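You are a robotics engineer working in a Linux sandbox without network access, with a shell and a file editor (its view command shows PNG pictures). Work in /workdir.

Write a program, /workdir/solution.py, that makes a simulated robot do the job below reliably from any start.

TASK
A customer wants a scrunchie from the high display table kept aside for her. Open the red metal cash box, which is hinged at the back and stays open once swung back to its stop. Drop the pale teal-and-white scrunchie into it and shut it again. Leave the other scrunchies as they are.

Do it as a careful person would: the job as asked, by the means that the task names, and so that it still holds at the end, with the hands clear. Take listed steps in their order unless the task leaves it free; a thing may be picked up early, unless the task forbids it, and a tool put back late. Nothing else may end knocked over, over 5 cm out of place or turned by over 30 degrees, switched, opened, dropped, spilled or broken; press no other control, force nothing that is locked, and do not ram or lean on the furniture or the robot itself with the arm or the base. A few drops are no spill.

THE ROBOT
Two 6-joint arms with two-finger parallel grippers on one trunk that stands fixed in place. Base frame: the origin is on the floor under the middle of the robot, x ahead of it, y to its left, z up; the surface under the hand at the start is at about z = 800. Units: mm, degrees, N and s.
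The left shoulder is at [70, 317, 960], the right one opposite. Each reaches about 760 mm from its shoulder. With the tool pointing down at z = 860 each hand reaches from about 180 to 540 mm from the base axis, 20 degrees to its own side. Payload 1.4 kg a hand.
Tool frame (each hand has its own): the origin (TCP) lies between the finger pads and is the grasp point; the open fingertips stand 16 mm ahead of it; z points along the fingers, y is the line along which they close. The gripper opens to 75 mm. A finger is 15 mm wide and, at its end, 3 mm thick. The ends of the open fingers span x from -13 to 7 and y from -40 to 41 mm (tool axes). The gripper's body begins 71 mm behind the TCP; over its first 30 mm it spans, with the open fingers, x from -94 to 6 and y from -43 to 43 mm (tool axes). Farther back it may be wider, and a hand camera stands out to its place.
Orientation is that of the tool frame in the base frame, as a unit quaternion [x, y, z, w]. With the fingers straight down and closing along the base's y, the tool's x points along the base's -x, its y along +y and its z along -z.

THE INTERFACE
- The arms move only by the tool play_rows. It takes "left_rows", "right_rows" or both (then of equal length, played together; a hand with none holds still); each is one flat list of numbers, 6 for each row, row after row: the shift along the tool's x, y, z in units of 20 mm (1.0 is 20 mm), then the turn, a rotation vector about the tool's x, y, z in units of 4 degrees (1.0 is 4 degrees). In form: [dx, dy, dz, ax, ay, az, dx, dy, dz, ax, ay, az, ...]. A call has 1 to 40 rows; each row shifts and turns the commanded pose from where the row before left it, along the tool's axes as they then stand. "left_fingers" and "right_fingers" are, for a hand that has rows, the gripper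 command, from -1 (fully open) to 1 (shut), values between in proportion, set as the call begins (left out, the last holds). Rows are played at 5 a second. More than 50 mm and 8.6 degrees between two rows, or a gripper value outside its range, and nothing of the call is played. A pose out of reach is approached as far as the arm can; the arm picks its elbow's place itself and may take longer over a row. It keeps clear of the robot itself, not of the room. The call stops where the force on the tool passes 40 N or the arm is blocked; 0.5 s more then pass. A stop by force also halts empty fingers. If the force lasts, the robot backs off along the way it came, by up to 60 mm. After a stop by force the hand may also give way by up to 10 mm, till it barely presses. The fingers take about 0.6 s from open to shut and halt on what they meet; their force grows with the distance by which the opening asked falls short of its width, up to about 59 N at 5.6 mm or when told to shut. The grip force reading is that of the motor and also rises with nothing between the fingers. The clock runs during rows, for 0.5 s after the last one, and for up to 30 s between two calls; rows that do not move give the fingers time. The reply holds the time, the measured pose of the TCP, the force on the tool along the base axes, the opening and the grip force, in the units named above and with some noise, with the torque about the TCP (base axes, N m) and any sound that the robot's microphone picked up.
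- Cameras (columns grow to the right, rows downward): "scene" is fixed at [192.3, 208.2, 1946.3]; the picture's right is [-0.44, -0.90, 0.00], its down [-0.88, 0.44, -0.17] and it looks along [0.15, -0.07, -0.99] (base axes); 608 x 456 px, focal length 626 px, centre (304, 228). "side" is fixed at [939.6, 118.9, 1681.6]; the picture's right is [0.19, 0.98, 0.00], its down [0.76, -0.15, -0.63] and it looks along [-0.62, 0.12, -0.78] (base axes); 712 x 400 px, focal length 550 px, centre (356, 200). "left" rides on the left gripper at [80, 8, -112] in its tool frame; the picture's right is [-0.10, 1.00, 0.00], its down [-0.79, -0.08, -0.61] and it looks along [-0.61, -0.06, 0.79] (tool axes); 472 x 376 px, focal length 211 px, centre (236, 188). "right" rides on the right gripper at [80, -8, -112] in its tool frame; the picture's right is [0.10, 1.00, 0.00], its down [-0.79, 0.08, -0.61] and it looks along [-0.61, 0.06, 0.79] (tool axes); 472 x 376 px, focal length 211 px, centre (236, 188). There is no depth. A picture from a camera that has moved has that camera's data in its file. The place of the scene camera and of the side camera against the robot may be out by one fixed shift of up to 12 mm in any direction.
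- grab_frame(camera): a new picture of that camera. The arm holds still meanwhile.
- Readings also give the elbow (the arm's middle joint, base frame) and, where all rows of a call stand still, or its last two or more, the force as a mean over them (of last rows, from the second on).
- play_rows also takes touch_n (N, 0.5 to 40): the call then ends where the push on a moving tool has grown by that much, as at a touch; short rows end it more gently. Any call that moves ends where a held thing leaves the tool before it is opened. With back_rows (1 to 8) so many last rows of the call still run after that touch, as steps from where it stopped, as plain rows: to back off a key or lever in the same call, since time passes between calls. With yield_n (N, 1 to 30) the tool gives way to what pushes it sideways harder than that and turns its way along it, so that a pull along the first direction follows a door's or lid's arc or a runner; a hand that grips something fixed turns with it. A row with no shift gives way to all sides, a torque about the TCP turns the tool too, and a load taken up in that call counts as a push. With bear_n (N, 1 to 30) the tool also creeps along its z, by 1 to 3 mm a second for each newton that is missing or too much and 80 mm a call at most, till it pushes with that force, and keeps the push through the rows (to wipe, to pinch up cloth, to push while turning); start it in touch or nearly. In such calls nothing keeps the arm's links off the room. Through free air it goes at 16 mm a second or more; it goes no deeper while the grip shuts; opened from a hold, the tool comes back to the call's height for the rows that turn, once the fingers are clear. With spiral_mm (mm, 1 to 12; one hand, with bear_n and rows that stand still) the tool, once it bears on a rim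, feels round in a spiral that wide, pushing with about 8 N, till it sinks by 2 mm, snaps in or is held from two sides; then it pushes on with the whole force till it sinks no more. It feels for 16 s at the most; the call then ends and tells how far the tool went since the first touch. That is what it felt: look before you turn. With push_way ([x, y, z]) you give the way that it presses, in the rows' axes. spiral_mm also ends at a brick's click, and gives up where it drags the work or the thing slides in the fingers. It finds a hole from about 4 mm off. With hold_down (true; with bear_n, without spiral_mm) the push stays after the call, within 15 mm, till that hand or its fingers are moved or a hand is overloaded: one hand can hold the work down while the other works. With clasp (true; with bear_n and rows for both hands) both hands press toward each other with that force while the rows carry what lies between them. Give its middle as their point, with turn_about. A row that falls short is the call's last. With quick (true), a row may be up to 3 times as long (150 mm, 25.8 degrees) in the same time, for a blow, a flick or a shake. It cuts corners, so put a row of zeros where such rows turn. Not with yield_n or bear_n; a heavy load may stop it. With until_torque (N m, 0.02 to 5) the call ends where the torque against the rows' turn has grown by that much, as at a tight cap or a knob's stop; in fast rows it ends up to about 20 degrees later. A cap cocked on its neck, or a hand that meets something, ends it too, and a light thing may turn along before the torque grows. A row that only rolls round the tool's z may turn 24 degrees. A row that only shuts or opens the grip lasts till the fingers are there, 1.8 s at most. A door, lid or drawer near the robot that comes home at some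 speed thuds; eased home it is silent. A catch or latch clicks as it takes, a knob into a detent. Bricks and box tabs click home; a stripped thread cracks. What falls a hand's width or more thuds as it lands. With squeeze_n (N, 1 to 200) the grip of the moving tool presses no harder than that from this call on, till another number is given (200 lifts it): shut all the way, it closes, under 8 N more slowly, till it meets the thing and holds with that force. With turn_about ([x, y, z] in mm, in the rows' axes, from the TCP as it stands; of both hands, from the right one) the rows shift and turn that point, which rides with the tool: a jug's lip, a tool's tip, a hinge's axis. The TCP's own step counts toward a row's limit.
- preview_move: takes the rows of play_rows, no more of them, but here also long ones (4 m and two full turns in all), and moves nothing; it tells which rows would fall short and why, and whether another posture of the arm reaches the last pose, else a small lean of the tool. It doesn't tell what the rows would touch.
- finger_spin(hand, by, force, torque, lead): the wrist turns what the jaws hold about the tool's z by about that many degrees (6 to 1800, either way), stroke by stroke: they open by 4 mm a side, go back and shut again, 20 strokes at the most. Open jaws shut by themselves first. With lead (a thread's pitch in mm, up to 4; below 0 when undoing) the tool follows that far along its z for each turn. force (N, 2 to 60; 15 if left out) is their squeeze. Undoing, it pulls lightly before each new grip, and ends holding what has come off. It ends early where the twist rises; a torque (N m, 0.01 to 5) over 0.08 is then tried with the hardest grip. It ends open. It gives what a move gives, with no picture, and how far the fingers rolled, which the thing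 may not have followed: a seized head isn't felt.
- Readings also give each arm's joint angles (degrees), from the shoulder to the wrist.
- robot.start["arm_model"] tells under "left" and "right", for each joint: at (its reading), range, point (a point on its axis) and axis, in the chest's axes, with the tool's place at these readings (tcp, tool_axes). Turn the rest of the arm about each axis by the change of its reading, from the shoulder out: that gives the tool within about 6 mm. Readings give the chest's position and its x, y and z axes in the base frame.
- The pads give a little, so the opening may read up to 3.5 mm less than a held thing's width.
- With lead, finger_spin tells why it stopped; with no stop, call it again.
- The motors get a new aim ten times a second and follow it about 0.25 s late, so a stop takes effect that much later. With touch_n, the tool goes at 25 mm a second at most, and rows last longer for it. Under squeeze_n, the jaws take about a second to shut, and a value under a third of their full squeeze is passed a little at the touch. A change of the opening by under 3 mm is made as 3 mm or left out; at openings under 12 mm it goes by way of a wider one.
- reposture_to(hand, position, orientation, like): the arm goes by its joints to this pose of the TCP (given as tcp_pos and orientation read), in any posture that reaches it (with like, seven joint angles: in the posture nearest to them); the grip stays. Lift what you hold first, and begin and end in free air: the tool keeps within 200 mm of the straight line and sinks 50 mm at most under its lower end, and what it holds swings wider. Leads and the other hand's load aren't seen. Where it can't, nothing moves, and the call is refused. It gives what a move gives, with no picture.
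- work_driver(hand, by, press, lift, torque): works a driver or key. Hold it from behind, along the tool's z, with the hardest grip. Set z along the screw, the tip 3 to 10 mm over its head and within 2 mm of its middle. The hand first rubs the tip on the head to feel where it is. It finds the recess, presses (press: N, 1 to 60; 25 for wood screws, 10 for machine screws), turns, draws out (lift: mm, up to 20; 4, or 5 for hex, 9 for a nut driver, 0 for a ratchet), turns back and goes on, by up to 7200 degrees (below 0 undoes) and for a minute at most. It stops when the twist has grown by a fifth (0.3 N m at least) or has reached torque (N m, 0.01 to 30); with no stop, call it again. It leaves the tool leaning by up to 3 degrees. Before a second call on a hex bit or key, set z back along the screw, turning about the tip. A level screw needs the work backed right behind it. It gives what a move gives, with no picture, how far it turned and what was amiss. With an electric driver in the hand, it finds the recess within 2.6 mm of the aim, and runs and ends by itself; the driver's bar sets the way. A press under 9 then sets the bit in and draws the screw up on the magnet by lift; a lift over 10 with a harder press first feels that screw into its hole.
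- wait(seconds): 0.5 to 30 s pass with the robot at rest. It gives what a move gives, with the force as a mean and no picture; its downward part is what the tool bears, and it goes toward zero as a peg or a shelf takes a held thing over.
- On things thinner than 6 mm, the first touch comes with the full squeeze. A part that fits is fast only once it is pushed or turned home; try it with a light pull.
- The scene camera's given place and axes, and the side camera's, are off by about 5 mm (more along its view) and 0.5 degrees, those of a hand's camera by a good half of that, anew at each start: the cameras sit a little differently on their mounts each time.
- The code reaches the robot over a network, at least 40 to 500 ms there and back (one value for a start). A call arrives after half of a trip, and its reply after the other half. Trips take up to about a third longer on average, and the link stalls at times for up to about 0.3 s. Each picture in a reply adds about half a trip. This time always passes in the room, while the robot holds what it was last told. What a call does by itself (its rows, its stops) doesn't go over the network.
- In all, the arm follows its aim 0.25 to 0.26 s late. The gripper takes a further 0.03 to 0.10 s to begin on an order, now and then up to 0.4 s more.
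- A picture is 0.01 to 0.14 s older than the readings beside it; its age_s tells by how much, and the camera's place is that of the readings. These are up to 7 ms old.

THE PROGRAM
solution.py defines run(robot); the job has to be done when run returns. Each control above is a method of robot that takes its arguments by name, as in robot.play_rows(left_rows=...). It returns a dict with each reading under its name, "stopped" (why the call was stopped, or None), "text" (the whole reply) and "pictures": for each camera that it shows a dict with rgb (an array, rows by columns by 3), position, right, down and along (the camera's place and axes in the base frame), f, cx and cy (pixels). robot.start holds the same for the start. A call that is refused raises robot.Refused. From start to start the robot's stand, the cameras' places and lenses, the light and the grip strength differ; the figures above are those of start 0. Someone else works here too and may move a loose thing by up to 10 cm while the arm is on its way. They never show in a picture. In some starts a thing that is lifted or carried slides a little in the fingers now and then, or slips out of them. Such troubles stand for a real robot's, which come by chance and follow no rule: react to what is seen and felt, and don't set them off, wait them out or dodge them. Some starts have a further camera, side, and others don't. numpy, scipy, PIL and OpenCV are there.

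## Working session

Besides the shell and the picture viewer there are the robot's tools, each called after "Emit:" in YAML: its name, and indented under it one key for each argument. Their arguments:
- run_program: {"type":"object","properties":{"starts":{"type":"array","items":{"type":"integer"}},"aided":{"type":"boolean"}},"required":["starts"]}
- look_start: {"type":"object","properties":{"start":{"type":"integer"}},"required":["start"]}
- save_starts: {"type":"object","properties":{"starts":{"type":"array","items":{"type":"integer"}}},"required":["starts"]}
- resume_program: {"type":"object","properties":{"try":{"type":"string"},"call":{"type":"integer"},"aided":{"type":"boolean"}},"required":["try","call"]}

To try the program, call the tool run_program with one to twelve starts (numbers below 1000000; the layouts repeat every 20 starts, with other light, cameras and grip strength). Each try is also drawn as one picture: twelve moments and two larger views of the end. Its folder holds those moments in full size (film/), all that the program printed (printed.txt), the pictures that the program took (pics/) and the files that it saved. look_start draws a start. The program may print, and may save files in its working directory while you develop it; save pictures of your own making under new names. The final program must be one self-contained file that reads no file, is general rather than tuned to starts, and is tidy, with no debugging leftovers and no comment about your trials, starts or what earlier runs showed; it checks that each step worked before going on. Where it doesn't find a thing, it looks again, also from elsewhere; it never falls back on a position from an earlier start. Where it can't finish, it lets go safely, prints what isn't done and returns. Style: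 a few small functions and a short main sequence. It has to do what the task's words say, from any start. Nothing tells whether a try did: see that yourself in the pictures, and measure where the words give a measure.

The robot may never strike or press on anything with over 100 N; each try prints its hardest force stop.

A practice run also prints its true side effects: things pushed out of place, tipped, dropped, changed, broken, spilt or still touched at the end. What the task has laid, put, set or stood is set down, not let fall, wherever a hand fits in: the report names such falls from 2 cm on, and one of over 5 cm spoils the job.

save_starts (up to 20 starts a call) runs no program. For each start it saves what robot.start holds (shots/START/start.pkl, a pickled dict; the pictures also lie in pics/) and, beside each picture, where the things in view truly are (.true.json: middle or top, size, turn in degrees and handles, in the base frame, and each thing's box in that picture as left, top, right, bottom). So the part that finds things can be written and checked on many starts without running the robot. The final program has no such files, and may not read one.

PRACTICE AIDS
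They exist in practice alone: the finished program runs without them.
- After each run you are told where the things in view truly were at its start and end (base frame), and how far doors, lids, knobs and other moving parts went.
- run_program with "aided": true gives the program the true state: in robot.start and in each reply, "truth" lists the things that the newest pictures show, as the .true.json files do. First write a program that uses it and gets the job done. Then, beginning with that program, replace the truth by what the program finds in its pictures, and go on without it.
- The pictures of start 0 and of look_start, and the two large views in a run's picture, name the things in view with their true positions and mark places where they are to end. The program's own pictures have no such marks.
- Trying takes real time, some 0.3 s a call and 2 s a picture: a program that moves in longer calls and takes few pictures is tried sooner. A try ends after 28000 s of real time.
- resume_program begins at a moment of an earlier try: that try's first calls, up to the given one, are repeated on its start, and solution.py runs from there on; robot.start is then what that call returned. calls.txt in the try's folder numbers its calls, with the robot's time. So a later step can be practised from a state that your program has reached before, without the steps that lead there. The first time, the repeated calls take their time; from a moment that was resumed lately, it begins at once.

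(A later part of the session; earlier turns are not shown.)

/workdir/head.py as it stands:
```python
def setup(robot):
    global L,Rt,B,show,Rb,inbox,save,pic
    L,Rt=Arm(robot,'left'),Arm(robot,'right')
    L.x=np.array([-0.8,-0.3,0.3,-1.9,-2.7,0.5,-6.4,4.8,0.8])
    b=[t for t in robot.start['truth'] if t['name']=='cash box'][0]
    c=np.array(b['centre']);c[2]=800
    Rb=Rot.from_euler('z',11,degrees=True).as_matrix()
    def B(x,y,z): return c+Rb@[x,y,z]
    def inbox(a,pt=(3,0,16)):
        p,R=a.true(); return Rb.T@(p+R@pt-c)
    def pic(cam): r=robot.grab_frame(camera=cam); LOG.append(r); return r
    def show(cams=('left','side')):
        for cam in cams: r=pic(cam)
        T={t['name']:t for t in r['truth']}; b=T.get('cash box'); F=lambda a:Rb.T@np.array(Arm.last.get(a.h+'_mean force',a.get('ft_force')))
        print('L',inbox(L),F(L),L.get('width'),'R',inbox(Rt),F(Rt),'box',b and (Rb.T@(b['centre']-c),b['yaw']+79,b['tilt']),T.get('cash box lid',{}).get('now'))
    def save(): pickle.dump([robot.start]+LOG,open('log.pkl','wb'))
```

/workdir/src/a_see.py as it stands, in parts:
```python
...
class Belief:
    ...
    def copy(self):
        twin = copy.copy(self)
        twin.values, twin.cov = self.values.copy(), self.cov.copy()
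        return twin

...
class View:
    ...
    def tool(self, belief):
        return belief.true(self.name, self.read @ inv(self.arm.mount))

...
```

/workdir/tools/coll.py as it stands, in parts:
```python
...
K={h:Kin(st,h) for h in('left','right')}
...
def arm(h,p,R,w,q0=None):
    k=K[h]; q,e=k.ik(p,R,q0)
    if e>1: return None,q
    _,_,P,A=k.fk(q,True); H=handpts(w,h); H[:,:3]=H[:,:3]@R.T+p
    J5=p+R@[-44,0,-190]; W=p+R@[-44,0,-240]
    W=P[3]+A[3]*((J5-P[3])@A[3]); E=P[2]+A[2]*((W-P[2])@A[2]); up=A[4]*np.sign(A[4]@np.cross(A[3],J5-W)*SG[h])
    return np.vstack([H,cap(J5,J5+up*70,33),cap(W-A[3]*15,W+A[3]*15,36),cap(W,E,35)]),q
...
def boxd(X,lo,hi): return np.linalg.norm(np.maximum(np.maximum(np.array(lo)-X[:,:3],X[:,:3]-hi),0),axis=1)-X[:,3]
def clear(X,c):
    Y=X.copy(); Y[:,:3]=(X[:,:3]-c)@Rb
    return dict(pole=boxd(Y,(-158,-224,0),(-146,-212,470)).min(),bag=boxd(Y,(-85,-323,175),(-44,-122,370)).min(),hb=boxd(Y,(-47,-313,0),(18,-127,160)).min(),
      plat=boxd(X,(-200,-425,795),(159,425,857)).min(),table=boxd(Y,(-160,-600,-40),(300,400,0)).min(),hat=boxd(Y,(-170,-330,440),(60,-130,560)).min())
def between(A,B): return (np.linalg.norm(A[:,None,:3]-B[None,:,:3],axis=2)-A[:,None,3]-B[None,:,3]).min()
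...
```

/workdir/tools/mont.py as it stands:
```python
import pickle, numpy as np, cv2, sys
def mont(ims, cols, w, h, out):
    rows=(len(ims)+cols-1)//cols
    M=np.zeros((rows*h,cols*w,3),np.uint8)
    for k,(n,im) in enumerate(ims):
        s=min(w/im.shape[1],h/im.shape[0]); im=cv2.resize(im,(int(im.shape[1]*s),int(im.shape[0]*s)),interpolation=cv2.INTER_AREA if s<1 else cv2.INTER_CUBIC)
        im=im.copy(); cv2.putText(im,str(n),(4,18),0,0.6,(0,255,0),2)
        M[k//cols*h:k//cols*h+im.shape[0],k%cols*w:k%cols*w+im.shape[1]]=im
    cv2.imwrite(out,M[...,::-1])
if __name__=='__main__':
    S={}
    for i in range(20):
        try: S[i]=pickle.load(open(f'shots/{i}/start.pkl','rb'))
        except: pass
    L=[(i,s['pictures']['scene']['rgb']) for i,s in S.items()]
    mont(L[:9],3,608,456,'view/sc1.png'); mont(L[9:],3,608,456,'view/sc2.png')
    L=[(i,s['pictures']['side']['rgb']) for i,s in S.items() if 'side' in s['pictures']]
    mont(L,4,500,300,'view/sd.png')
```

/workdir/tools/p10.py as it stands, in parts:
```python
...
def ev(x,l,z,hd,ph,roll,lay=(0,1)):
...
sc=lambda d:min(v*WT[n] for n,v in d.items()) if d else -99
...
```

```bash
cd /workdir; ls runs/026_start6/pics | tail -12; cat tools/mm.py; cat tools/kin.py
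```

```text
027_left.json
027_left.png
028_right.json
028_right.png
031_left.json
031_left.png
032_right.json
032_right.png
034_left.json
034_left.png
035_right.json
035_right.png
import sys,cv2,numpy as np
sys.path.insert(0,'/workdir/tools')
from mont import mont
out,cols,w,h=sys.argv[1],int(sys.argv[2]),int(sys.argv[3]),int(sys.argv[4])
ims=[]
for f in sys.argv[5:]:
    im=cv2.imread(f)[...,::-1]
    if f.endswith('.png') and '/pics/' in f: im=(255*(im/255.)**.7).astype(np.uint8)
    ims.append((f.split('/')[-1][:-4],im))
mont(ims,cols,w,h,out)
import numpy as np
from scipy.spatial.transform import Rotation as Rot
from scipy.optimize import least_squares
class Kin:
    def __init__(s,start,hand='left'):
        m=start['arm_model'][hand]; s.idx=[0,1,3,4,5,6]
        s.at=np.array(m['at'])[s.idx]; s.rng=np.array(m['range'])[s.idx]
        s.pt=np.array(m['point'])[s.idx]+start['chest position']; s.ax=np.array(m['axis'])[s.idx]
        s.ax/=np.linalg.norm(s.ax,axis=1)[:,None]
        s.tcp=np.array(m['tcp'])+start['chest position']; s.R=Rot.from_matrix(np.array(m['tool_axes']).T).as_matrix()
    def fk(s,q,full=False):
        R=np.eye(3); t=np.zeros(3); P=[];A=[]
        for a,p,d in zip(s.ax,s.pt,np.radians(np.asarray(q)-s.at)):
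            P.append(R@p+t);A.append(R@a)
            r=Rot.from_rotvec(a*d).as_matrix(); t=t+R@(p-r@p); R=R@r
        if full: return R@s.tcp+t,R@s.R,np.array(P),np.array(A)
        return R@s.tcp+t,R@s.R
    def ik(s,p,R,q0=None):
        q0=s.at if q0 is None else q0
        def res(q):
            a,b=s.fk(q); return np.r_[a-p,200*Rot.from_matrix(b@R.T).as_rotvec()]
        r=least_squares(res,np.clip(q0,s.rng[:,0]+1e-3,s.rng[:,1]-1e-3),bounds=(s.rng[:,0],s.rng[:,1]))
        return r.x,np.linalg.norm(r.fun)
def tool(yaw,pitch,roll):
    """yaw: heading, pitch: below horizontal (90 = down), roll about tool z"""
    R0=np.array([[-1,0,0],[0,1,0],[0,0,-1.]])
    return Rot.from_euler('z',yaw,degrees=True).as_matrix()@Rot.from_euler('y',pitch-90,degrees=True).as_matrix()@R0@Rot.from_euler('z',roll,degrees=True).as_matrix()
```

```bash
cd /workdir; cat > tools/cap.py <<'E'
import numpy as np
from scipy.optimize import minimize
np.set_printoptions(precision=1,suppress=True,linewidth=200)
def cap(y,z,hd,ph,perp=17,mu=.75,G=29.5,fy=None):
    ax=np.array([np.cos(np.radians(hd))*np.cos(np.radians(ph)),np.sin(np.radians(hd))*np.cos(np.radians(ph)),-np.sin(np.radians(ph))])
    n=np.array([np.cos(.14),0,np.sin(.14)]); S=np.array([-75.7-z*.14,y,z]); A=np.array([-87,-35,60.]); B=np.array([-87,35,60.]); Hn=np.array([84.5,0,54])
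    def un(v): return v[:3],np.array([v[3],G+v[7]/2,v[4]]),np.array([v[5],-G+v[7]/2,v[6]]),v[8],v[9]
    def eq(v):
        F,a,b,r1,r2=un(v); fs=[(S,F),(A,a),(B,b),(np.array([0,0,30]),np.array([0,0,-11])),(np.array([75,-115,0]),np.array([0,0,r1])),(np.array([75,115,0]),np.array([0,0,r2]))]
        o=np.r_[sum(f for p,f in fs),sum(np.cross(p,f) for p,f in fs)/100]
        return o if fy is None else np.r_[o,F[1]-fy*F[0]]
    def iq(v):
        F,a,b,r1,r2=un(v)
        return np.r_[mu*(F@n)-np.linalg.norm(F-n*(F@n)),mu*a[1]-np.hypot(a[0],a[2]),-mu*b[1]-np.hypot(b[0],b[2]),r1,r2,perp-np.linalg.norm(F-ax*(F@ax))]
    def C(v):
        F,a,b,r1,r2=un(v); return (np.cross(A-Hn,a)[1]+np.cross(B-Hn,b)[1]-3*84)/171
    r=minimize(lambda v:-C(v),[15,0,-7,-10,10,-5,6,0,1,1],constraints=[dict(type='eq',fun=eq),dict(type='ineq',fun=iq)],method='SLSQP')
    F,a,b,r1,r2=un(r.x); return f"C {C(r.x):.1f} L {a[2]+b[2]:.1f} F {F} perp {np.linalg.norm(F-ax*(F@ax)):.0f}"
if __name__=='__main__':
  for y,hd,ph in((0,60,22),(-10,58,22),(-20,56,22),(-30,54,24),(-20,45,22),(-30,45,24),(-30,38,22),(-40,38,22),(-48,36,19),(-68,36,22)):
    print(y,hd,'|',cap(y,12,hd,ph,15),'|',cap(y,12,hd,ph,20),'|',cap(y,12,hd,ph,30,fy=0))
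E
python3 tools/cap.py
```

```text
0 60 | C 18.6 L 20.7 F [21.4  7.6 -9.9] perp 15 | C 21.1 L 23.3 F [ 22.4   1.2 -12.3] perp 20 | C 21.2 L 23.3 F [ 22.4   0.  -12.3] perp 21
-10 58 | C 18.7 L 20.8 F [ 20.4   5.2 -10.3] perp 15 | C 21.1 L 23.3 F [ 22.4   0.4 -12.3] perp 20 | C 21.2 L 23.3 F [ 22.4   0.  -12.3] perp 20
-20 56 | C 18.4 L 20.5 F [ 19.3   3.1 -10.3] perp 15 | C 20.9 L 23.1 F [ 22.1  -0.8 -12.2] perp 20 | C 20.4 L 22.6 F [ 21.5   0.  -11.8] perp 19
-30 54 | C 18.0 L 20.0 F [ 18.4   1.  -10.1] perp 15 | C 19.9 L 22.0 F [ 21.2  -3.2 -11.3] perp 20 | C 18.5 L 20.6 F [ 19.    0.  -10.5] perp 16
-20 45 | C 19.9 L 22.1 F [ 20.9   0.8 -11.5] perp 15 | C 21.1 L 23.3 F [ 22.4  -1.2 -12.3] perp 18 | C 20.4 L 22.6 F [ 21.5   0.  -11.8] perp 16
-30 45 | C 18.9 L 21.0 F [ 19.5  -0.8 -10.7] perp 15 | C 20.4 L 22.6 F [ 22.3  -4.7 -11.6] perp 20 | C 18.5 L 20.6 F [ 19.    0.  -10.5] perp 14
-30 38 | C 19.5 L 21.6 F [ 20.4  -2.1 -11.1] perp 15 | C 20.4 L 22.6 F [ 22.3  -4.7 -11.6] perp 18 | C 18.5 L 20.6 F [ 19.    0.  -10.5] perp 12
-40 38 | C 18.1 L 20.2 F [ 19.   -3.3 -10.1] perp 15 | C 19.0 L 21.1 F [ 21.8  -7.6 -10.2] perp 20 | C 16.9 L 19.0 F [17.   0.  -9.4] perp 11
-48 36 | C 17.2 L 19.2 F [18.2 -4.4 -9.3] perp 15 | C 17.5 L 19.6 F [20.4 -7.9 -9. ] perp 19 | C 15.9 L 17.9 F [15.7  0.  -8.6] perp 10
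-68 36 | C 14.7 L 16.7 F [15.5 -5.  -7.4] perp 14 | C 14.7 L 16.7 F [15.5 -5.  -7.4] perp 14 | C 13.9 L 15.8 F [13.1  0.  -7.2] perp 8
```

```bash
cd /workdir/tools; cat > p11.py <<'E'
from p10 import *
def job2(k):
    l,hd,x0=k
    r=minimize(lambda v:-sc(ev(-79,l,12,hd,*v)),x0,method='Nelder-Mead',options=dict(maxfev=45,initial_simplex=np.r_[[x0],x0+np.diag([4,14])]))
    return l,hd,r.x.round(),round(-r.fun,1),{n:round(v) for n,v in (ev(-79,l,12,hd,*r.x) or {}).items()}
if __name__=='__main__':
    keys=[(l,hd,np.array(x0,float)) for l in(-25,-35) for hd in (36,42,48,54) for x0 in((24,-90),(18,-50),(17,25))]
    with Pool(2) as P:
        for r in P.map(job2,keys): print(*r)
E
time python3 p11.py
```

```text
-25 36 [ 22. -75.] 3.3 {'pole': 28, 'bag': 111, 'hb': 74, 'plat': 3, 'table': 11, 'left': 3, 'box': 25, 'lim': 30}
-25 36 [ 21. -70.] 3.3 {'pole': 27, 'bag': 112, 'hb': 77, 'plat': 3, 'table': 11, 'left': 3, 'box': 25, 'lim': 28}
-25 36 [10. 30.] 5.6 {'pole': 49, 'bag': 70, 'hb': 46, 'plat': 6, 'table': 8, 'left': 6, 'box': 5, 'lim': 6}
-25 42 [ 23. -84.] 4.6 {'pole': 34, 'bag': 99, 'hb': 54, 'plat': 5, 'table': 10, 'left': 5, 'box': 22, 'lim': 28}
-25 42 [ 21. -78.] 4.6 {'pole': 30, 'bag': 108, 'hb': 57, 'plat': 5, 'table': 8, 'left': 5, 'box': 22, 'lim': 25}
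-25 42 [17. 25.] -2.4 {'pole': 30, 'bag': 58, 'hb': 31, 'plat': 28, 'table': 18, 'left': 0, 'box': -2, 'lim': 20}
-25 48 [ 24. -93.] 7.4 {'pole': 49, 'bag': 81, 'hb': 34, 'plat': 8, 'table': 10, 'left': 7, 'box': 20, 'lim': 26}
-25 48 [ 25. -97.] 7.6 {'pole': 53, 'bag': 73, 'hb': 33, 'plat': 8, 'table': 10, 'left': 8, 'box': 21, 'lim': 22}
-25 48 [17. 39.] -2.4 {'pole': 4, 'bag': 48, 'hb': 14, 'plat': 23, 'table': 14, 'left': 13, 'box': -2, 'lim': 19}
-25 54 [ 25. -99.] 10.3 {'pole': 50, 'bag': 70, 'hb': 18, 'plat': 15, 'table': 9, 'left': 10, 'box': 17, 'lim': 17}
-25 54 [ 25. -97.] 10.4 {'pole': 50, 'bag': 73, 'hb': 18, 'plat': 15, 'table': 9, 'left': 10, 'box': 17, 'lim': 19}
-25 54 [13. 11.] -2.4 {'pole': 5, 'bag': 54, 'hb': 28, 'plat': 35, 'table': -2, 'left': 0, 'box': -2, 'lim': 13}
-35 36 [ 23. -80.] 4.3 {'pole': 21, 'bag': 107, 'hb': 70, 'plat': 4, 'table': 12, 'left': 4, 'box': 25, 'lim': 31}
-35 36 [ 16. -29.] -4.4 {'pole': 40, 'bag': 84, 'hb': 79, 'plat': 19, 'table': -4, 'left': -4, 'box': 25, 'lim': 20}
-35 36 [11. 25.] 7.8 {'pole': 46, 'bag': 68, 'hb': 48, 'plat': 8, 'table': 12, 'left': 8, 'box': 6, 'lim': 6}
-35 42 [ 26. -92.] 6.8 {'pole': 35, 'bag': 81, 'hb': 48, 'plat': 7, 'table': 14, 'left': 7, 'box': 22, 'lim': 30}
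-35 42 [ 24. -86.] 6.9 {'pole': 29, 'bag': 93, 'hb': 52, 'plat': 7, 'table': 11, 'left': 7, 'box': 22, 'lim': 28}
-35 42 [17. 25.] -2.4 {'pole': 26, 'bag': 55, 'hb': 31, 'plat': 30, 'table': 18, 'left': 9, 'box': -2, 'lim': 19}
-35 48 [ 26. -98.] 11.2 {'pole': 48, 'bag': 70, 'hb': 32, 'plat': 12, 'table': 12, 'left': 11, 'box': 20, 'lim': 21}
-35 48 [  27. -101.] 11.3 {'pole': 50, 'bag': 66, 'hb': 31, 'plat': 11, 'table': 12, 'left': 11, 'box': 20, 'lim': 19}
-35 48 [17. 25.] -2.4 {'pole': 7, 'bag': 52, 'hb': 20, 'plat': 40, 'table': 18, 'left': 14, 'box': -2, 'lim': 19}
-35 54 [ 25. -91.] 13.5 {'pole': 49, 'bag': 82, 'hb': 19, 'plat': 20, 'table': 11, 'left': 14, 'box': 16, 'lim': 24}
-35 54 [ 25. -91.] 13.5 {'pole': 49, 'bag': 82, 'hb': 19, 'plat': 20, 'table': 11, 'left': 14, 'box': 16, 'lim': 24}
-35 54 [19.  8.] -2.4 {'pole': 2, 'bag': 43, 'hb': 25, 'plat': 60, 'table': -2, 'left': -2, 'box': -2, 'lim': 26}
real	0m55.039s
user	1m37.441s
sys	0m9.081s
```

```bash
cd /workdir/tools; cat > p12.py <<'E'
from p10 import *
def path(W,n=4):
    W=np.array(W,float)
    for a,b in zip(W,W[1:]):
        r=[ev(*(a+(b-a)*t)) for t in np.linspace(0,1,n)]
        print(b,{n:round(min(d[n] for d in r)) for n in r[0]} if all(r) else r)
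    print()
def job3(k):
    roll,x0=k
    r=minimize(lambda v:-min(sc(ev(*v,roll)),40)+max(0,v[0]+92),x0,method='Nelder-Mead',options=dict(maxfev=140,initial_simplex=np.r_[[x0],x0+np.diag([-12,15,12,8,5])]))
    return roll,r.x.round(),round(-r.fun,1),{n:round(v) for n,v in (ev(*r.x,roll) or {}).items()}
if __name__=='__main__':
    keys=[(roll,np.array((-100,-75,35,48,33),float)) for roll in(0,-20,-40,-60,-80,-98)]
    with Pool(2) as P:
        for r in P.map(job3,keys): print(*r)
E
time python3 p12.py
```

```text
0 [-139.  -74.    5.   51.   22.] 24.8 {'pole': 41, 'bag': 72, 'hb': 91, 'plat': 25, 'table': 21, 'left': 33, 'box': 60, 'lim': 19}
-20 [-127.  -94.   56.   36.   27.] 24.4 {'pole': 41, 'bag': 65, 'hb': 83, 'plat': 25, 'table': 72, 'left': 24, 'box': 68, 'lim': 28}
-40 [-95. -71.  28.  61.  33.] 5.1 {'pole': 8, 'bag': 48, 'hb': 50, 'plat': 70, 'table': 38, 'left': 5, 'box': 18, 'lim': 37}
-60 [-94. -70.  34.  61.  30.] 9.7 {'pole': 16, 'bag': 62, 'hb': 31, 'plat': 43, 'table': 48, 'left': 10, 'box': 21, 'lim': 33}
-80 [-98. -63.  27.  59.  34.] 17.1 {'pole': 28, 'bag': 61, 'hb': 24, 'plat': 17, 'table': 44, 'left': 17, 'box': 27, 'lim': 31}
-98 [-92. -63.  22.  53.  32.] 19.3 {'pole': 32, 'bag': 48, 'hb': 28, 'plat': 19, 'table': 31, 'left': 21, 'box': 28, 'lim': 17}
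real	0m54.170s
user	1m33.474s
sys	0m8.106s
```

```bash
cd /workdir/tools; cat > p13.py <<'E'
from p12 import *
path([(-205,-160,140,32,45,0),(-135,-80,85,34,40,0),(-105,-40,60,45,38,-20),(-100,-40,45,48,35,-60),(-100,-50,35,52,33,-98),(-94,-62,22,53,31,-98),(-79,-35,12,50,26,-96)])
path([(-205,-160,140,32,45,0),(-140,-80,80,36,36,0),(-110,-35,50,45,36,-30),(-105,-40,35,50,33,-96),(-94,-60,20,52,30,-96),(-79,-35,12,50,26,-96)])
E
time python3 p13.py
```

```text
[-135.  -80.   85.   34.   40.    0.] {'pole': 30, 'bag': 36, 'hb': 87, 'plat': 36, 'table': 115, 'left': 3, 'box': 82, 'lim': 40}
[-105.  -40.   60.   45.   38.  -20.] {'pole': 33, 'bag': 36, 'hb': 76, 'plat': 34, 'table': 73, 'left': -23, 'box': 40, 'lim': 46}
[-100.  -40.   45.   48.   35.  -60.] {'pole': 9, 'bag': 48, 'hb': 68, 'plat': 48, 'table': 63, 'left': -23, 'box': 32, 'lim': 44}
[-100.  -50.   35.   52.   33.  -98.] {'pole': 12, 'bag': 36, 'hb': 37, 'plat': 8, 'table': 46, 'left': -9, 'box': 32, 'lim': 19}
[-94. -62.  22.  53.  31. -98.] {'pole': 30, 'bag': 36, 'hb': 30, 'plat': 8, 'table': 30, 'left': 12, 'box': 31, 'lim': 17}
[-79. -35.  12.  50.  26. -96.] {'pole': 30, 'bag': 51, 'hb': 27, 'plat': 15, 'table': 12, 'left': 12, 'box': 19, 'lim': 17}

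[-140.  -80.   80.   36.   36.    0.] {'pole': 30, 'bag': 46, 'hb': 94, 'plat': 20, 'table': 107, 'left': 11, 'box': 84, 'lim': 38}
[-110.  -35.   50.   45.   36.  -30.] {'pole': 28, 'bag': 46, 'hb': 85, 'plat': 20, 'table': 62, 'left': -17, 'box': 43, 'lim': 40}
[-105.  -40.   35.   50.   33.  -96.] {'pole': 11, 'bag': 42, 'hb': 47, 'plat': -1, 'table': 48, 'left': -17, 'box': 41, 'lim': 23}
[-94. -60.  20.  52.  30. -96.] {'pole': 29, 'bag': 42, 'hb': 34, 'plat': -1, 'table': 28, 'left': 6, 'box': 31, 'lim': 20}
[-79. -35.  12.  50.  26. -96.] {'pole': 29, 'bag': 58, 'hb': 27, 'plat': 15, 'table': 12, 'left': 12, 'box': 19, 'lim': 20}

real	0m6.109s
user	0m5.748s
sys	0m0.537s
```

```bash
cd /workdir/tools; cat > p14.py <<'E'
from coll import *
print(K['left'].rng.T)
for c in((386,172,800),(422,208,800),(457,243,800)):
    c=np.array(c,float)
    for p in(25,32,38):
        o=''
        for roll in(90,-90):
          for phi in(-20,0,20,35):
            R=Rb@Rot.from_euler('y',p,degrees=True).as_matrix()@tool(-phi,0,roll)
            A,q=arm('left',c+Rb@[-83,-25,64]-R@[3,0,16],R,22,np.array([45,-8,140,20,120,47+roll*.9]))
            if A is None: o+='     --    '; continue
            d=clear(A,c); o+=f" {np.minimum(q-K['left'].rng[:,0],K['left'].rng[:,1]-q).min():3.0f}/{d['plat']:3.0f}/{d['table']:2.0f}"
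        print(c[0],p,o)
E
python3 p14.py; sed -n 60,130p /workdir/src/c_job_v1.py
```

```text
[[-148.  -88.    2.  -88.    2. -118.]
 [ 173.  118.  175.   88.  178.  118.]]
386.0 25   23/ 38/47  25/ 44/51   9/ 39/51     --         --         --         --         --    
386.0 32   29/ 62/51  32/ 53/52  12/ 49/52     --         --         --         --         --    
386.0 38   34/ 68/51  37/ 60/53  15/ 56/52   3/ 55/52     --         --         --         --    
422.0 25   21/ 63/47  24/ 59/51   4/ 55/51     --         --         --         --         --    
422.0 32   28/ 85/51  27/ 80/52   8/ 74/52     --         --         --         --         --    
422.0 38   33/102/51  31/ 92/53  12/ 88/52   2/ 83/52     --         --       0/ 79/51   0/ 72/41
457.0 25   23/ 85/47  19/ 72/51   4/ 67/51     --         --       1/ 65/51     --       3/ 54/33
457.0 32   29/106/51  24/ 97/52   8/ 92/52   1/ 86/51     --       6/ 89/52   1/ 80/51   5/ 77/37
457.0 38   34/124/51  28/118/53  12/111/52   6/105/52     --       4/107/53   6/ 99/51   9/ 92/41

def in_box(belief, place, heading, pitch, roll=0, point=TIP):
    return belief.box() @ hand_pose(place, heading, pitch, roll, point)


def at_lip(belief, angle, pitch, out=0, height=55):
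    """The hand's pose with the fingertips beside the lid's lip, or `out` mm short of it."""
    return belief.lid(angle) @ hand_pose((-85 - out, 0, height), 0, pitch - angle, point=PIVOT)


def pinch_lip(rig, angle, pitch, height):
    """Takes the lip by its ends. It fits the open fingers narrowly, so each run-up is corrected."""
    left, lead = rig.left, np.zeros(3)

    def goal(out):
        return at_lip(rig.belief, angle, pitch, out, height)

    rig.move(left, goal(45), still=1, left_fingers=-1)
    if not sight_box(rig, left, lid=angle):
        return False
    for _ in range(8):
        rig.move(left, shifted(goal(28), lead), shifted(goal(9), lead), step=7, still=2)
        if not sight_box(rig, left, lid=angle):
            return False
        error = (goal(9) - rig.where(left))[:3, 3]
        out, side, up = abs(error @ rig.belief.lid(angle)[:3, :3])
        SAY('servo', error @ rig.belief.lid(angle)[:3, :3], lead)
        if side < 1 and up < 2 and out < 4:
            break
        lead += 0.9 * error
    rig.move(left, shifted(goal(-3), lead + error * (side > 1)), step=4, still=1)
    rig.grip(left, 0, squeeze_n=200)
    SAY('pinch', left.width, apply(inv(rig.belief.lid(angle)) @ rig.where(left), PIVOT))
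    return holds_lip(rig)


def holds_lip(rig):
    return 65 < rig.left.width < 72.5


def free_catch(rig):
    """Lifts the lip against the right hand, which stems the box's foot: the catch outweighs the box."""
    left, right, box = rig.left, rig.right, rig.belief.box()
    rig.move(right, hand_pose((230, -290, 1000), 10, 80), *stem_path(rig.belief)[:2], right_fingers=1)
    sight_box(rig, right, loose=(0, 0, 0, 0))
    rig.move(right, *stem_path(rig.belief)[2:], step=15)
    rig.move(right, in_box(rig.belief, (-78, -80, 18), 25, 28), step=4, still=1)
    free = False
    for k in range(14):
        height = left.read[2, 3]
        rig.play({left: [shifted(left.aim, box[:3, :3] @ (-4.5, 0, 5))],
                  right: [shifted(right.aim, box[:3, :3] @ (3.5, -1, -1.5))]}, step=3, still=2)
        free = left.read[2, 3] - height > 8
        SHOW(rig, f'pull {k} {left.read[2, 3] - height:.1f}')
        if free or not holds_lip(rig):
            break
    rig.play({left: [shifted(left.read, (0, 0, 10))], right: [right.read]}, step=8)
    rig.move(right, *stem_path(rig.belief)[::-1])
    return free and holds_lip(rig)


def stem_path(belief):
    return [hand_pose((230, -170, 1000), 40, 55), in_box(belief, (-150, -130, 120), 28, 42),
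            in_box(belief, (-105, -100, 55), 26, 32), in_box(belief, (-95, -86, 22), 25, 28)]


def follow_lid(rig):
    """Updates the box and the lid's angle from the hand that holds the lip and from its camera."""
    belief = rig.belief
    lip = apply(rig.where(rig.left), PIVOT)
    angle = np.degrees(np.arcsin(np.clip((lip[2] - apply(belief.box(), HINGE)[2]) / 169.5, -1, 1)))
```

```bash
cd /workdir/tools; cat > p15.py <<'E'
from coll import *
from multiprocessing import Pool
from scipy.optimize import minimize
CS=[np.array(c,float) for c in((386,172,800),(422,208,800),(457,243,800))]
WT=dict(pole=.6,bag=.4,hb=.7,plat=.8,table=1.1,left=1,box=1.3,lim=1.5)
from functools import lru_cache
@lru_cache(None)
def leftpts(i,back,lp=47):
    R=tool(11,lp,0); return arm('left',CS[i]+Rb@[back-89,0,51]-R@[-2,0,16],R,69)[0]
def ev(x,l,z,hd,ph,roll,cases=((0,40),(2,0)),who=False):
    out=[]
    for i,back in cases:
        c,LA=CS[i],leftpts(i,back)
        R=tool(11+hd,ph,roll); p=c+Rb@[x+back,l,z]-R@[3,0,16]; A,q=arm('right',p,R,0,np.array([55,44,110,-40,96,11+roll*.9]))
        if A is None: return None
        far=(A[:,:3]-p)@R[:,2]<-30
        d=clear(A,c); d['table']=clear(A[far],c)['table']; d['left']=between(A,LA)
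        Y=A.copy(); Y[:,:3]=(A[:,:3]-c)@Rb-[back,0,0]
        d['box']=boxd(Y[far],(-84,-125,0),(83,125,82)).min(); del d['hat']
        d['lim']=np.minimum(q-K['right'].rng[:,0],K['right'].rng[:,1]-q).min()
        out.append(d)
    return {n:round(min(d[n] for d in out),1) for n in out[0]}
sc=lambda d:min(v*WT[n] for n,v in d.items()) if d else -99
def job(k):
    l,cases,x0=k
    r=minimize(lambda v:-sc(ev(-78,l,10,*v,cases)),x0,method='Nelder-Mead',options=dict(maxfev=90,initial_simplex=np.r_[[x0],x0+np.diag([6,4,12])]))
    return l,cases,r.x.round(),round(-r.fun,1),{n:round(v) for n,v in (ev(-78,l,10,*r.x,cases) or {}).items()}
if __name__=='__main__':
    keys=[(l,cases,np.array(x0,float)) for cases in(((2,0),),((1,0),),((0,40),)) for l in(-5,-20) for x0 in((22,24,60),(12,24,85))]
    with Pool(2) as P:
        for r in P.map(job,keys): print(*r)
E
time python3 p15.py
```

```text
-5 ((2, 0),) [28. 17. 63.] 2.2 {'pole': 58, 'bag': 70, 'hb': 50, 'plat': 45, 'table': 2, 'left': 2, 'box': 5, 'lim': 36}
-5 ((2, 0),) [ 4. 19. 84.] 11.0 {'pole': 100, 'bag': 107, 'hb': 91, 'plat': 19, 'table': 10, 'left': 11, 'box': 31, 'lim': 10}
-20 ((2, 0),) [ 3. 20. 85.] 12.3 {'pole': 88, 'bag': 106, 'hb': 84, 'plat': 22, 'table': 11, 'left': 13, 'box': 32, 'lim': 8}
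-20 ((2, 0),) [ 0. 19. 82.] 11.6 {'pole': 92, 'bag': 105, 'hb': 88, 'plat': 20, 'table': 11, 'left': 12, 'box': 34, 'lim': 8}
-5 ((1, 0),) [28. 17. 63.] 2.2 {'pole': 57, 'bag': 70, 'hb': 50, 'plat': 16, 'table': 2, 'left': 2, 'box': 5, 'lim': 27}
-5 ((1, 0),) [13. 20. 83.] 7.4 {'pole': 86, 'bag': 94, 'hb': 76, 'plat': 9, 'table': 7, 'left': 7, 'box': 20, 'lim': 17}
-20 ((1, 0),) [12. 20. 83.] 9.1 {'pole': 73, 'bag': 92, 'hb': 72, 'plat': 11, 'table': 8, 'left': 9, 'box': 21, 'lim': 17}
-20 ((1, 0),) [11. 22. 87.] 8.9 {'pole': 75, 'bag': 96, 'hb': 72, 'plat': 12, 'table': 8, 'left': 9, 'box': 22, 'lim': 11}
-5 ((0, 40),) [30. 17. 63.] 2.1 {'pole': 20, 'bag': 53, 'hb': 8, 'plat': 20, 'table': 2, 'left': 2, 'box': 4, 'lim': 23}
-5 ((0, 40),) [ 8. 23. 89.] 7.4 {'pole': 77, 'bag': 89, 'hb': 47, 'plat': 10, 'table': 7, 'left': 7, 'box': 26, 'lim': 5}
-20 ((0, 40),) [10. 23. 90.] 8.0 {'pole': 63, 'bag': 88, 'hb': 39, 'plat': 15, 'table': 7, 'left': 8, 'box': 24, 'lim': 6}
-20 ((0, 40),) [16. 23. 88.] 7.5 {'pole': 46, 'bag': 76, 'hb': 27, 'plat': 24, 'table': 7, 'left': 8, 'box': 17, 'lim': 14}
real	0m31.690s
user	0m55.791s
sys	0m4.745s
```

```bash
cd /workdir; python3 tools/mm.py view/m.png 2 760 570 runs/026_start1/film/08_44s.png runs/026_start1/pics/031_left.png runs/026_start1/pics/032_right.png runs/026_start1/film/05_25s.png; ls runs/026_start1/pics | tr '\n' ' '
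```

```text
000_left.json 000_left.png 000_right.json 000_right.png 000_scene.json 000_scene.png 000_side.json 000_side.png 001_scene.json 001_scene.png 002_side.json 002_side.png 003_right.json 003_right.png 007_left.json 007_left.png 010_left.json 010_left.png 012_left.json 012_left.png 023_right.json 023_right.png 025_left.json 025_left.png 026_right.json 026_right.png 029_left.json 029_left.png 030_right.json 030_right.png 032_left.json 032_left.png 033_right.json 033_right.png [ WARN:0@0.046] global loadsave.cpp:275 findDecoder imread_('runs/026_start1/pics/031_left.png'): can't open/read file: check file path/integrity
Traceback (most recent call last):
  File "/workdir/tools/mm.py", line 7, in <module>
    im=cv2.imread(f)[...,::-1]
       ~~~~~~~~~~~~~^^^^^^^^^^
TypeError: 'NoneType' object is not subscriptable
```

```bash
cd /workdir; python3 tools/mm.py view/m.png 2 760 570 runs/026_start1/film/08_44s.png runs/026_start1/pics/032_left.png runs/026_start1/pics/033_right.png runs/026_start1/film/05_25s.png
```

```text
(no output)
```

View /workdir/view/m.png

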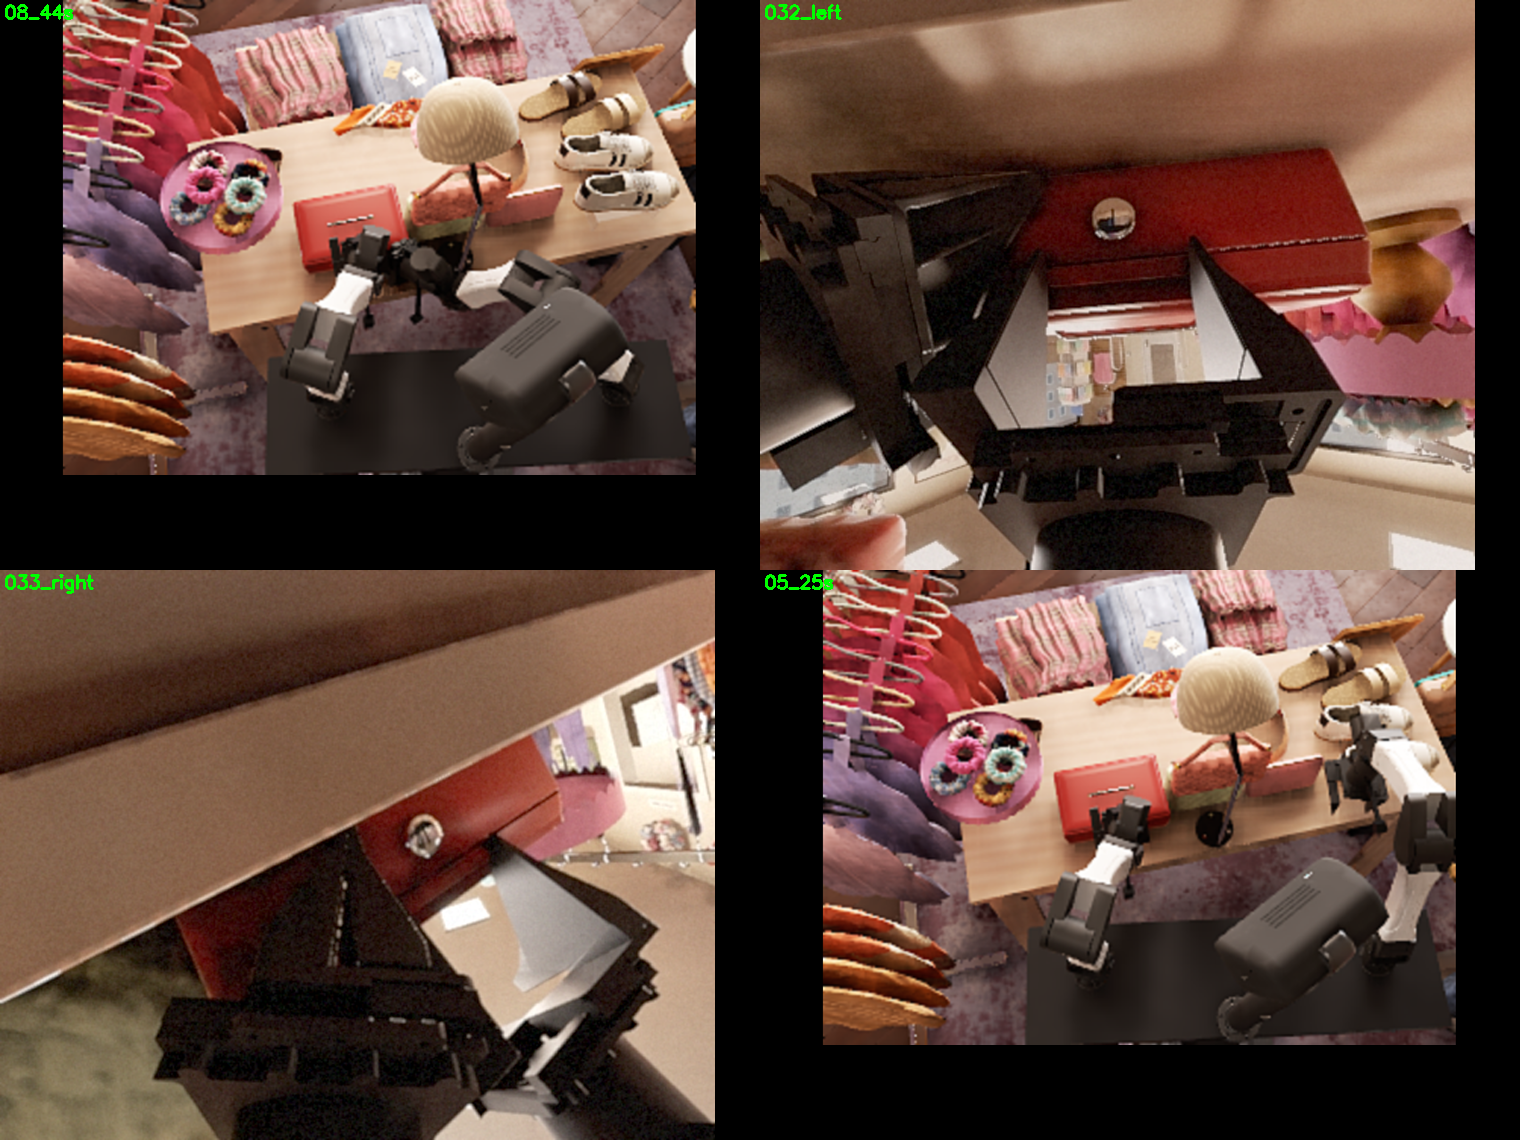

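```bash
cd /workdir; grep -il -E "lock|boss|keyhole|stud|barrel" runs/*/solution.py body.py head.py lib0.py src/*.py tools/*.py 2>/dev/null | head -30; grep -i -n -E "\block\b|boss|keyhole|stud\b" runs/*/solution.py body.py src/*.py tools/*.py | head -20; for r in 002_start12 003_start4 004_start12 006_start12 007_start12 008_start12 009_start12 011_start12 013_start12 014_start12 015_start12; do echo "== $r: $(grep -c . runs/$r/solution.py) lines; $(wc -l < runs/$r/calls.txt) calls"; done; tail -45 runs/009_start12/solution.py | cut -c1-200
```

```text
runs/018_start12/solution.py
runs/019_start0/solution.py
runs/020_start12/solution.py
runs/021_start2/solution.py
runs/022_start3/solution.py
runs/023_start3/solution.py
runs/024_start1/solution.py
runs/024_start4/solution.py
runs/024_start5/solution.py
runs/024_start6/solution.py
runs/025_start1/solution.py
runs/025_start5/solution.py
runs/025_start6/solution.py
runs/026_start1/solution.py
runs/026_start6/solution.py
src/a_see.py
tools/dv.py
tools/t2.py
== 002_start12: 53 lines; 24 calls
== 003_start4: 54 lines; 26 calls
== 004_start12: 62 lines; 23 calls
== 006_start12: 68 lines; 39 calls
== 007_start12: 67 lines; 36 calls
== 008_start12: 70 lines; 39 calls
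== 009_start12: 80 lines; 45 calls
== 011_start12: 79 lines; 67 calls
== 013_start12: 99 lines; 19 calls
== 014_start12: 103 lines; 32 calls
== 015_start12: 120 lines; 64 calls
        r=s.r.grab_frame(camera=c); s.log.append(r); return r
    def save(s): pickle.dump([s.r.start]+s.log,open('log.pkl','wb'))
def settle(a,p,R,n=3,tol=1.0,**kw):
    """command p + offset so that measured lands at p"""
    off=getattr(a,'off',np.zeros(3))
    for i in range(n):
        a.go(p+off,R,still=2,**kw); e=p-a.meas()[0]
        if np.linalg.norm(e)<tol: break
        if i<n-1: off=off+np.clip(e,-6,6)
    a.off=off
def setup(robot):
    global a,B,P,lid,show,tip
    a=Arm(robot)
    b=[t for t in robot.start['truth'] if t['name']=='cash box'][0]
    c=np.array(b['centre']);c[2]=800
    d=np.array([np.cos(np.radians(11)),np.sin(np.radians(11)),0]); l=np.array([-d[1],d[0],0])
    def B(x,y,z): return c+d*(x+2)+l*(y+1)+[0,0,z-3]
    def P(x,y,z,phi,w=75):
        R=tool(11,phi,90)@Rot.from_euler('y',-12,degrees=True).as_matrix()
        return B(x,y,z)-R@[3,-w/2,16],R
    def lid(th,s,phi,w=75,y=22,u=167.5):
        t,f=np.radians(th),np.radians(phi)
        return P(84.5-u*np.cos(t)+s*np.cos(f),y,54+u*np.sin(t)-s*np.sin(f),phi,w)
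    def tip():
        m,M=a.meas(); v=m+M@[3,-a.last['left_width']/2,16]-B(0,0,0); return np.array([v@d,v@l,v[2]])
    def show(cams=('left','side')):
        for cam in cams: r=a.pic(cam)
        print('   TIP',tip(),[(t['centre'],t.get('yaw'),t.get('tilt'),t.get('now')) for t in r['truth'] if 'cash' in t['name']])
def run(robot):
    setup(robot)
    def H(th,phi,dn=0):
        R=tool(11,phi,90); t=np.radians(th); u,n=84.5,40+dn
        return B(84.5-u*np.cos(t)+n*np.sin(t),10,54+u*np.sin(t)+n*np.cos(t))-R@[3,0,9],R
    a.go([210,470,1050],tool(10,80,0))
    a.go(*H(0,75,70),left_fingers=0.3)
    a.go(*H(0,75,20),still=2)
    a.go(*H(0,75,-5),step=5,still=3); show()
    a.go(*H(0,75,-10),step=5,still=3); show()
    a.go(*H(0,75,-13),step=5,still=3); show()
    a.go(*H(0,75,-13),still=5,left_fingers=1); show()
    for th in(5,10,15,20,30,40,50,60):
        a.go(*H(th,75,-3),step=3,still=2); show(); print(a.last['left_moment'])
    a.go(a.p,still=8,left_fingers=0.3); show()
    a.go(a.p+[0,0,60],still=3); show()
    a.save()
```

```bash
cd /workdir; python3 - <<'E'
import cv2,numpy as np
out=[]
for f,(x,y) in (('runs/026_start1/pics/033_right.png',(281,176)),('runs/026_start1/pics/032_left.png',(233,145)),('runs/026_start1/pics/030_right.png',None),('runs/026_start1/pics/026_right.png',None),('runs/026_start1/pics/023_right.png',None)):pass
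E
python3 tools/mm.py view/m.png 3 500 400 runs/026_start1/pics/023_right.png runs/026_start1/pics/026_right.png runs/026_start1/pics/030_right.png runs/026_start6/pics/028_right.png runs/026_start6/pics/032_right.png runs/026_start6/pics/035_right.png
```

```text
Traceback (most recent call last):
  File "<stdin>", line 3, in <module>
TypeError: cannot unpack non-iterable NoneType object
```

View /workdir/view/m.png

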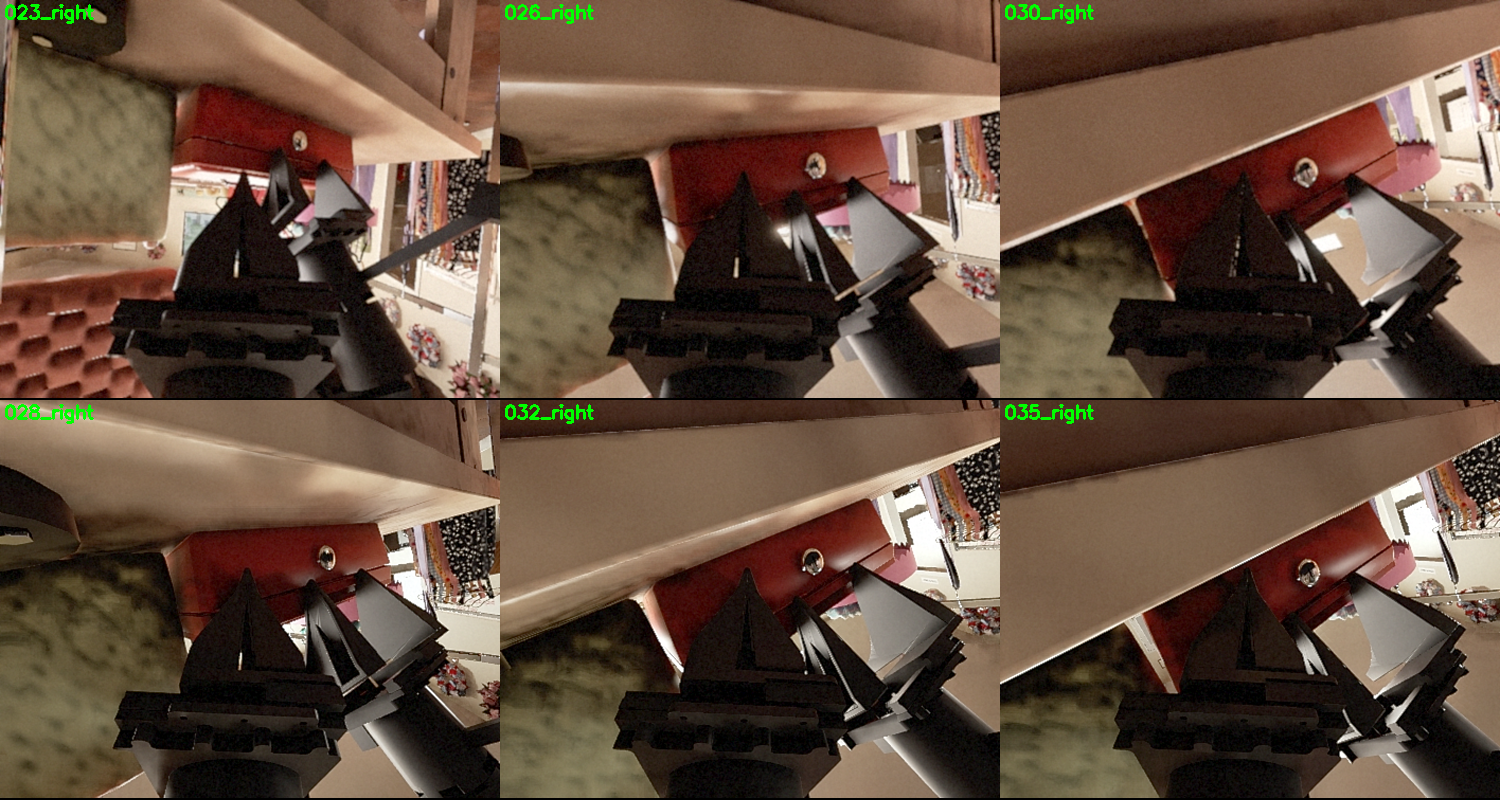

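```bash
cd /workdir; for r in 004_start12 006_start12 007_start12 013_start12 014_start12 015_start12; do echo "== $r"; awk '/^def run/{p=1} p' runs/$r/solution.py | cut -c1-150 | head -22; done
```

```text
== 004_start12
def run(robot):
    a=Arm(robot)
    b=[t for t in robot.start['truth'] if t['name']=='cash box'][0]
    c=np.array(b['centre']);c[2]=800
    d=np.array([np.cos(np.radians(11)),np.sin(np.radians(11)),0]); l=np.array([-d[1],d[0],0])
    def B(x,y,z): return c+d*(x+1)+l*y+[0,0,z+2]
    def P(x,y,z,phi,w=75):
        R=tool(11,phi,90)@Rot.from_euler('y',-12,degrees=True).as_matrix()
        return B(x,y,z)-R@[3,-w/2,16],R
    def lid(th,s,phi,w=75,y=22,u=166.7):
        t,f=np.radians(th),np.radians(phi)
        return P(83.5-u*np.cos(t)+s*np.cos(f),y,53+u*np.sin(t)-s*np.sin(f),phi,w)
    def show():
        for cam in('left','side'): r=a.pic(cam)
        print([(t['name'],t['centre'],{k:v for k,v in t.items() if k not in('name','centre','size','foot_top_z')}) for t in r['truth'] if 'cash' in t[
    a.go([210,470,1050],tool(10,80,0))
    a.go(*P(-130,60,150,55))
    a.go(*P(-125,45,70,45),still=2); show()
    a.go(*P(-100,22,44,42),still=3); show()
    a.go(*P(-81,22,44,42),step=4,still=3); show()
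    a.go(*P(-81,22,66,55),step=4,turn=2,still=3); show()
    a.path([lid(12,15,60)],step=4,turn=2,still=3); show()
== 006_start12
def run(robot):
    setup(robot)
    a.go([210,470,1050],tool(10,80,0))
    a.go(*P(-130,60,150,55))
    a.go(*P(-125,45,70,45),still=2)
    a.go(*P(-100,24,44,40),still=3)
    for x in(-82,-78,-74,-70): a.go(*P(x,24,44,40),step=4,still=3); show(('left',))
    for z in(50,56,62,68,74): a.go(*P(-72,24,z,40),step=3,still=3); show()
    a.go(*P(-72,24,76,56),step=4,turn=2,still=3); show()
    a.path([lid(15,20,60)],step=4,turn=2,still=3); show()
    a.path([lid(20,25,60)],step=6,turn=2,still=3); show()
    a.path([lid(t,30,60) for t in(30,40,50,60)],step=12,turn=2,still=3); show()
    a.save()
== 007_start12
def run(robot):
    setup(robot)
    a.go([210,470,1050],tool(10,80,0))
    a.go(*P(-130,60,150,55))
    a.go(*P(-125,45,70,40),still=2)
    a.go(*P(-100,24,50,35),still=3)
    a.go(*P(-76,24,52,35),step=4,still=3); show(('left',))
    p,R=a.p,a.R; W=p+R@[-44,0,-240]; ax=B(0,1,0)-B(0,0,0)
    for k in range(1,11):
        D=Rot.from_rotvec(-ax*np.radians(1.7*k)).as_matrix()
        a.go(W+D@(p-W),D@R,step=3,still=2); show(); print(a.last['left_moment'],a.last['left_joint angles'])
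    a.save()
== 013_start12
def run(robot):
    setup(robot)
    R=tool(11,50,0)
    def H(back): return B(-82.5,0,57)-R@[-2,0,16+back],R
    L.go([210,470,1050],tool(10,80,0))
    L.go(*H(110)); L.go(*H(30),still=2); show(('left',))
    L.go(*H(8),step=5,still=2); show(('left',))
    L.go(*H(-6),step=4,still=2); show(('left',))
    L.raw(L.p,L.R,still=4,left_fingers=1); show(('left',))
    S=tool(36,28,0)
    def G(back): return B(-79,-92,24)-S@[3,0,16+back],S
    Rt.go([230,-290,1000],tool(10,80,0),right_fingers=1)
    Rt.go([230,-170,1000],tool(40,55,0))
    Rt.go(B(-170,-135,110),tool(40,35,0)); show(('right','side'))
    Rt.go(*G(50),still=2); Rt.go(*G(0),step=6,still=2); show(('right','side'))
    save()
== 014_start12
def run(robot):
    setup(robot)
    R=tool(11,50,0)
    def H(back): return B(-82.5,4,54)-R@[-2,0,16+back],R
    S=tool(36,28,0)
    def G(back): return B(-79,-92,24)-S@[3,0,16+back],S
    L.go([210,470,1050],tool(10,80,0))
    L.go(*H(110)); L.go(*H(30),still=2)
    Rt.go([230,-290,1000],tool(10,80,0),right_fingers=1)
    Rt.go([230,-170,1000],tool(40,55,0))
    Rt.go(B(-170,-135,110),tool(40,35,0))
    Rt.go(*G(50),still=2); Rt.go(*G(8),step=6,still=2)
    L.go(*H(8),step=5,still=2); show(('left',))
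    L.go(*H(-4),step=4,still=2); show(('left',))
    L.raw(L.p,L.R,still=4,left_fingers=1); show(('left',))
    Rt.go(*G(-2),step=4,still=2); show(('right',))
    pl,pr=L.p.copy(),Rt.p.copy()
    for k in range(1,9):
        play([{L:(pl+Rb@[-4.5,0,5]*k,L.R),Rt:(pr+Rb@[3.5,-1,-1.5]*k,Rt.R)}],step=3,still=2); show(('left',))
    save()
== 015_start12
def run(robot):
    setup(robot)
    R=tool(11,50,0)
    def H(back): return B(-82.5,4,55)-R@[-2,0,16+back],R
    S=tool(36,28,0)
    def G(back): return B(-79,-92,28)-S@[3,0,16+back],S
    L.go([210,470,1050],tool(10,80,0))
    L.go(*H(110)); L.go(*H(30),still=2)
    Rt.go([230,-290,1000],tool(10,80,0),right_fingers=1)
    Rt.go([230,-170,1000],tool(40,55,0))
    Rt.go(B(-170,-135,110),tool(40,35,0))
    Rt.go(*G(50),still=2); Rt.go(*G(8),step=6,still=2)
    L.go(*H(8),step=5,still=2)
    L.go(*H(-1),step=4,still=2)
    L.raw(L.p,L.R,still=4,left_fingers=1); show(('left',))
    Rt.go(*G(-2),step=4,still=2); show(('right',))
    pl,pr=L.meas(),Rt.meas(); 
    for s,f in((4,2),(8,5),(11,9),(14,12),(17,14),(20,16)):
        play([{L:loaded(L,*pl,Rb@[-s,0,f],(0,0,-.07*s)),Rt:loaded(Rt,*pr,Rb@[s+1,0,-.4*s])}],step=5,still=2); show(('left',))
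        if L.meas()[0][2]-pl[0][2]>14: break
    p,Q=L.meas()
    play([{L:loaded(L,p,pl[1],[0,0,2]),Rt:Rt.meas()}],step=8,still=2); show(('left',))
```

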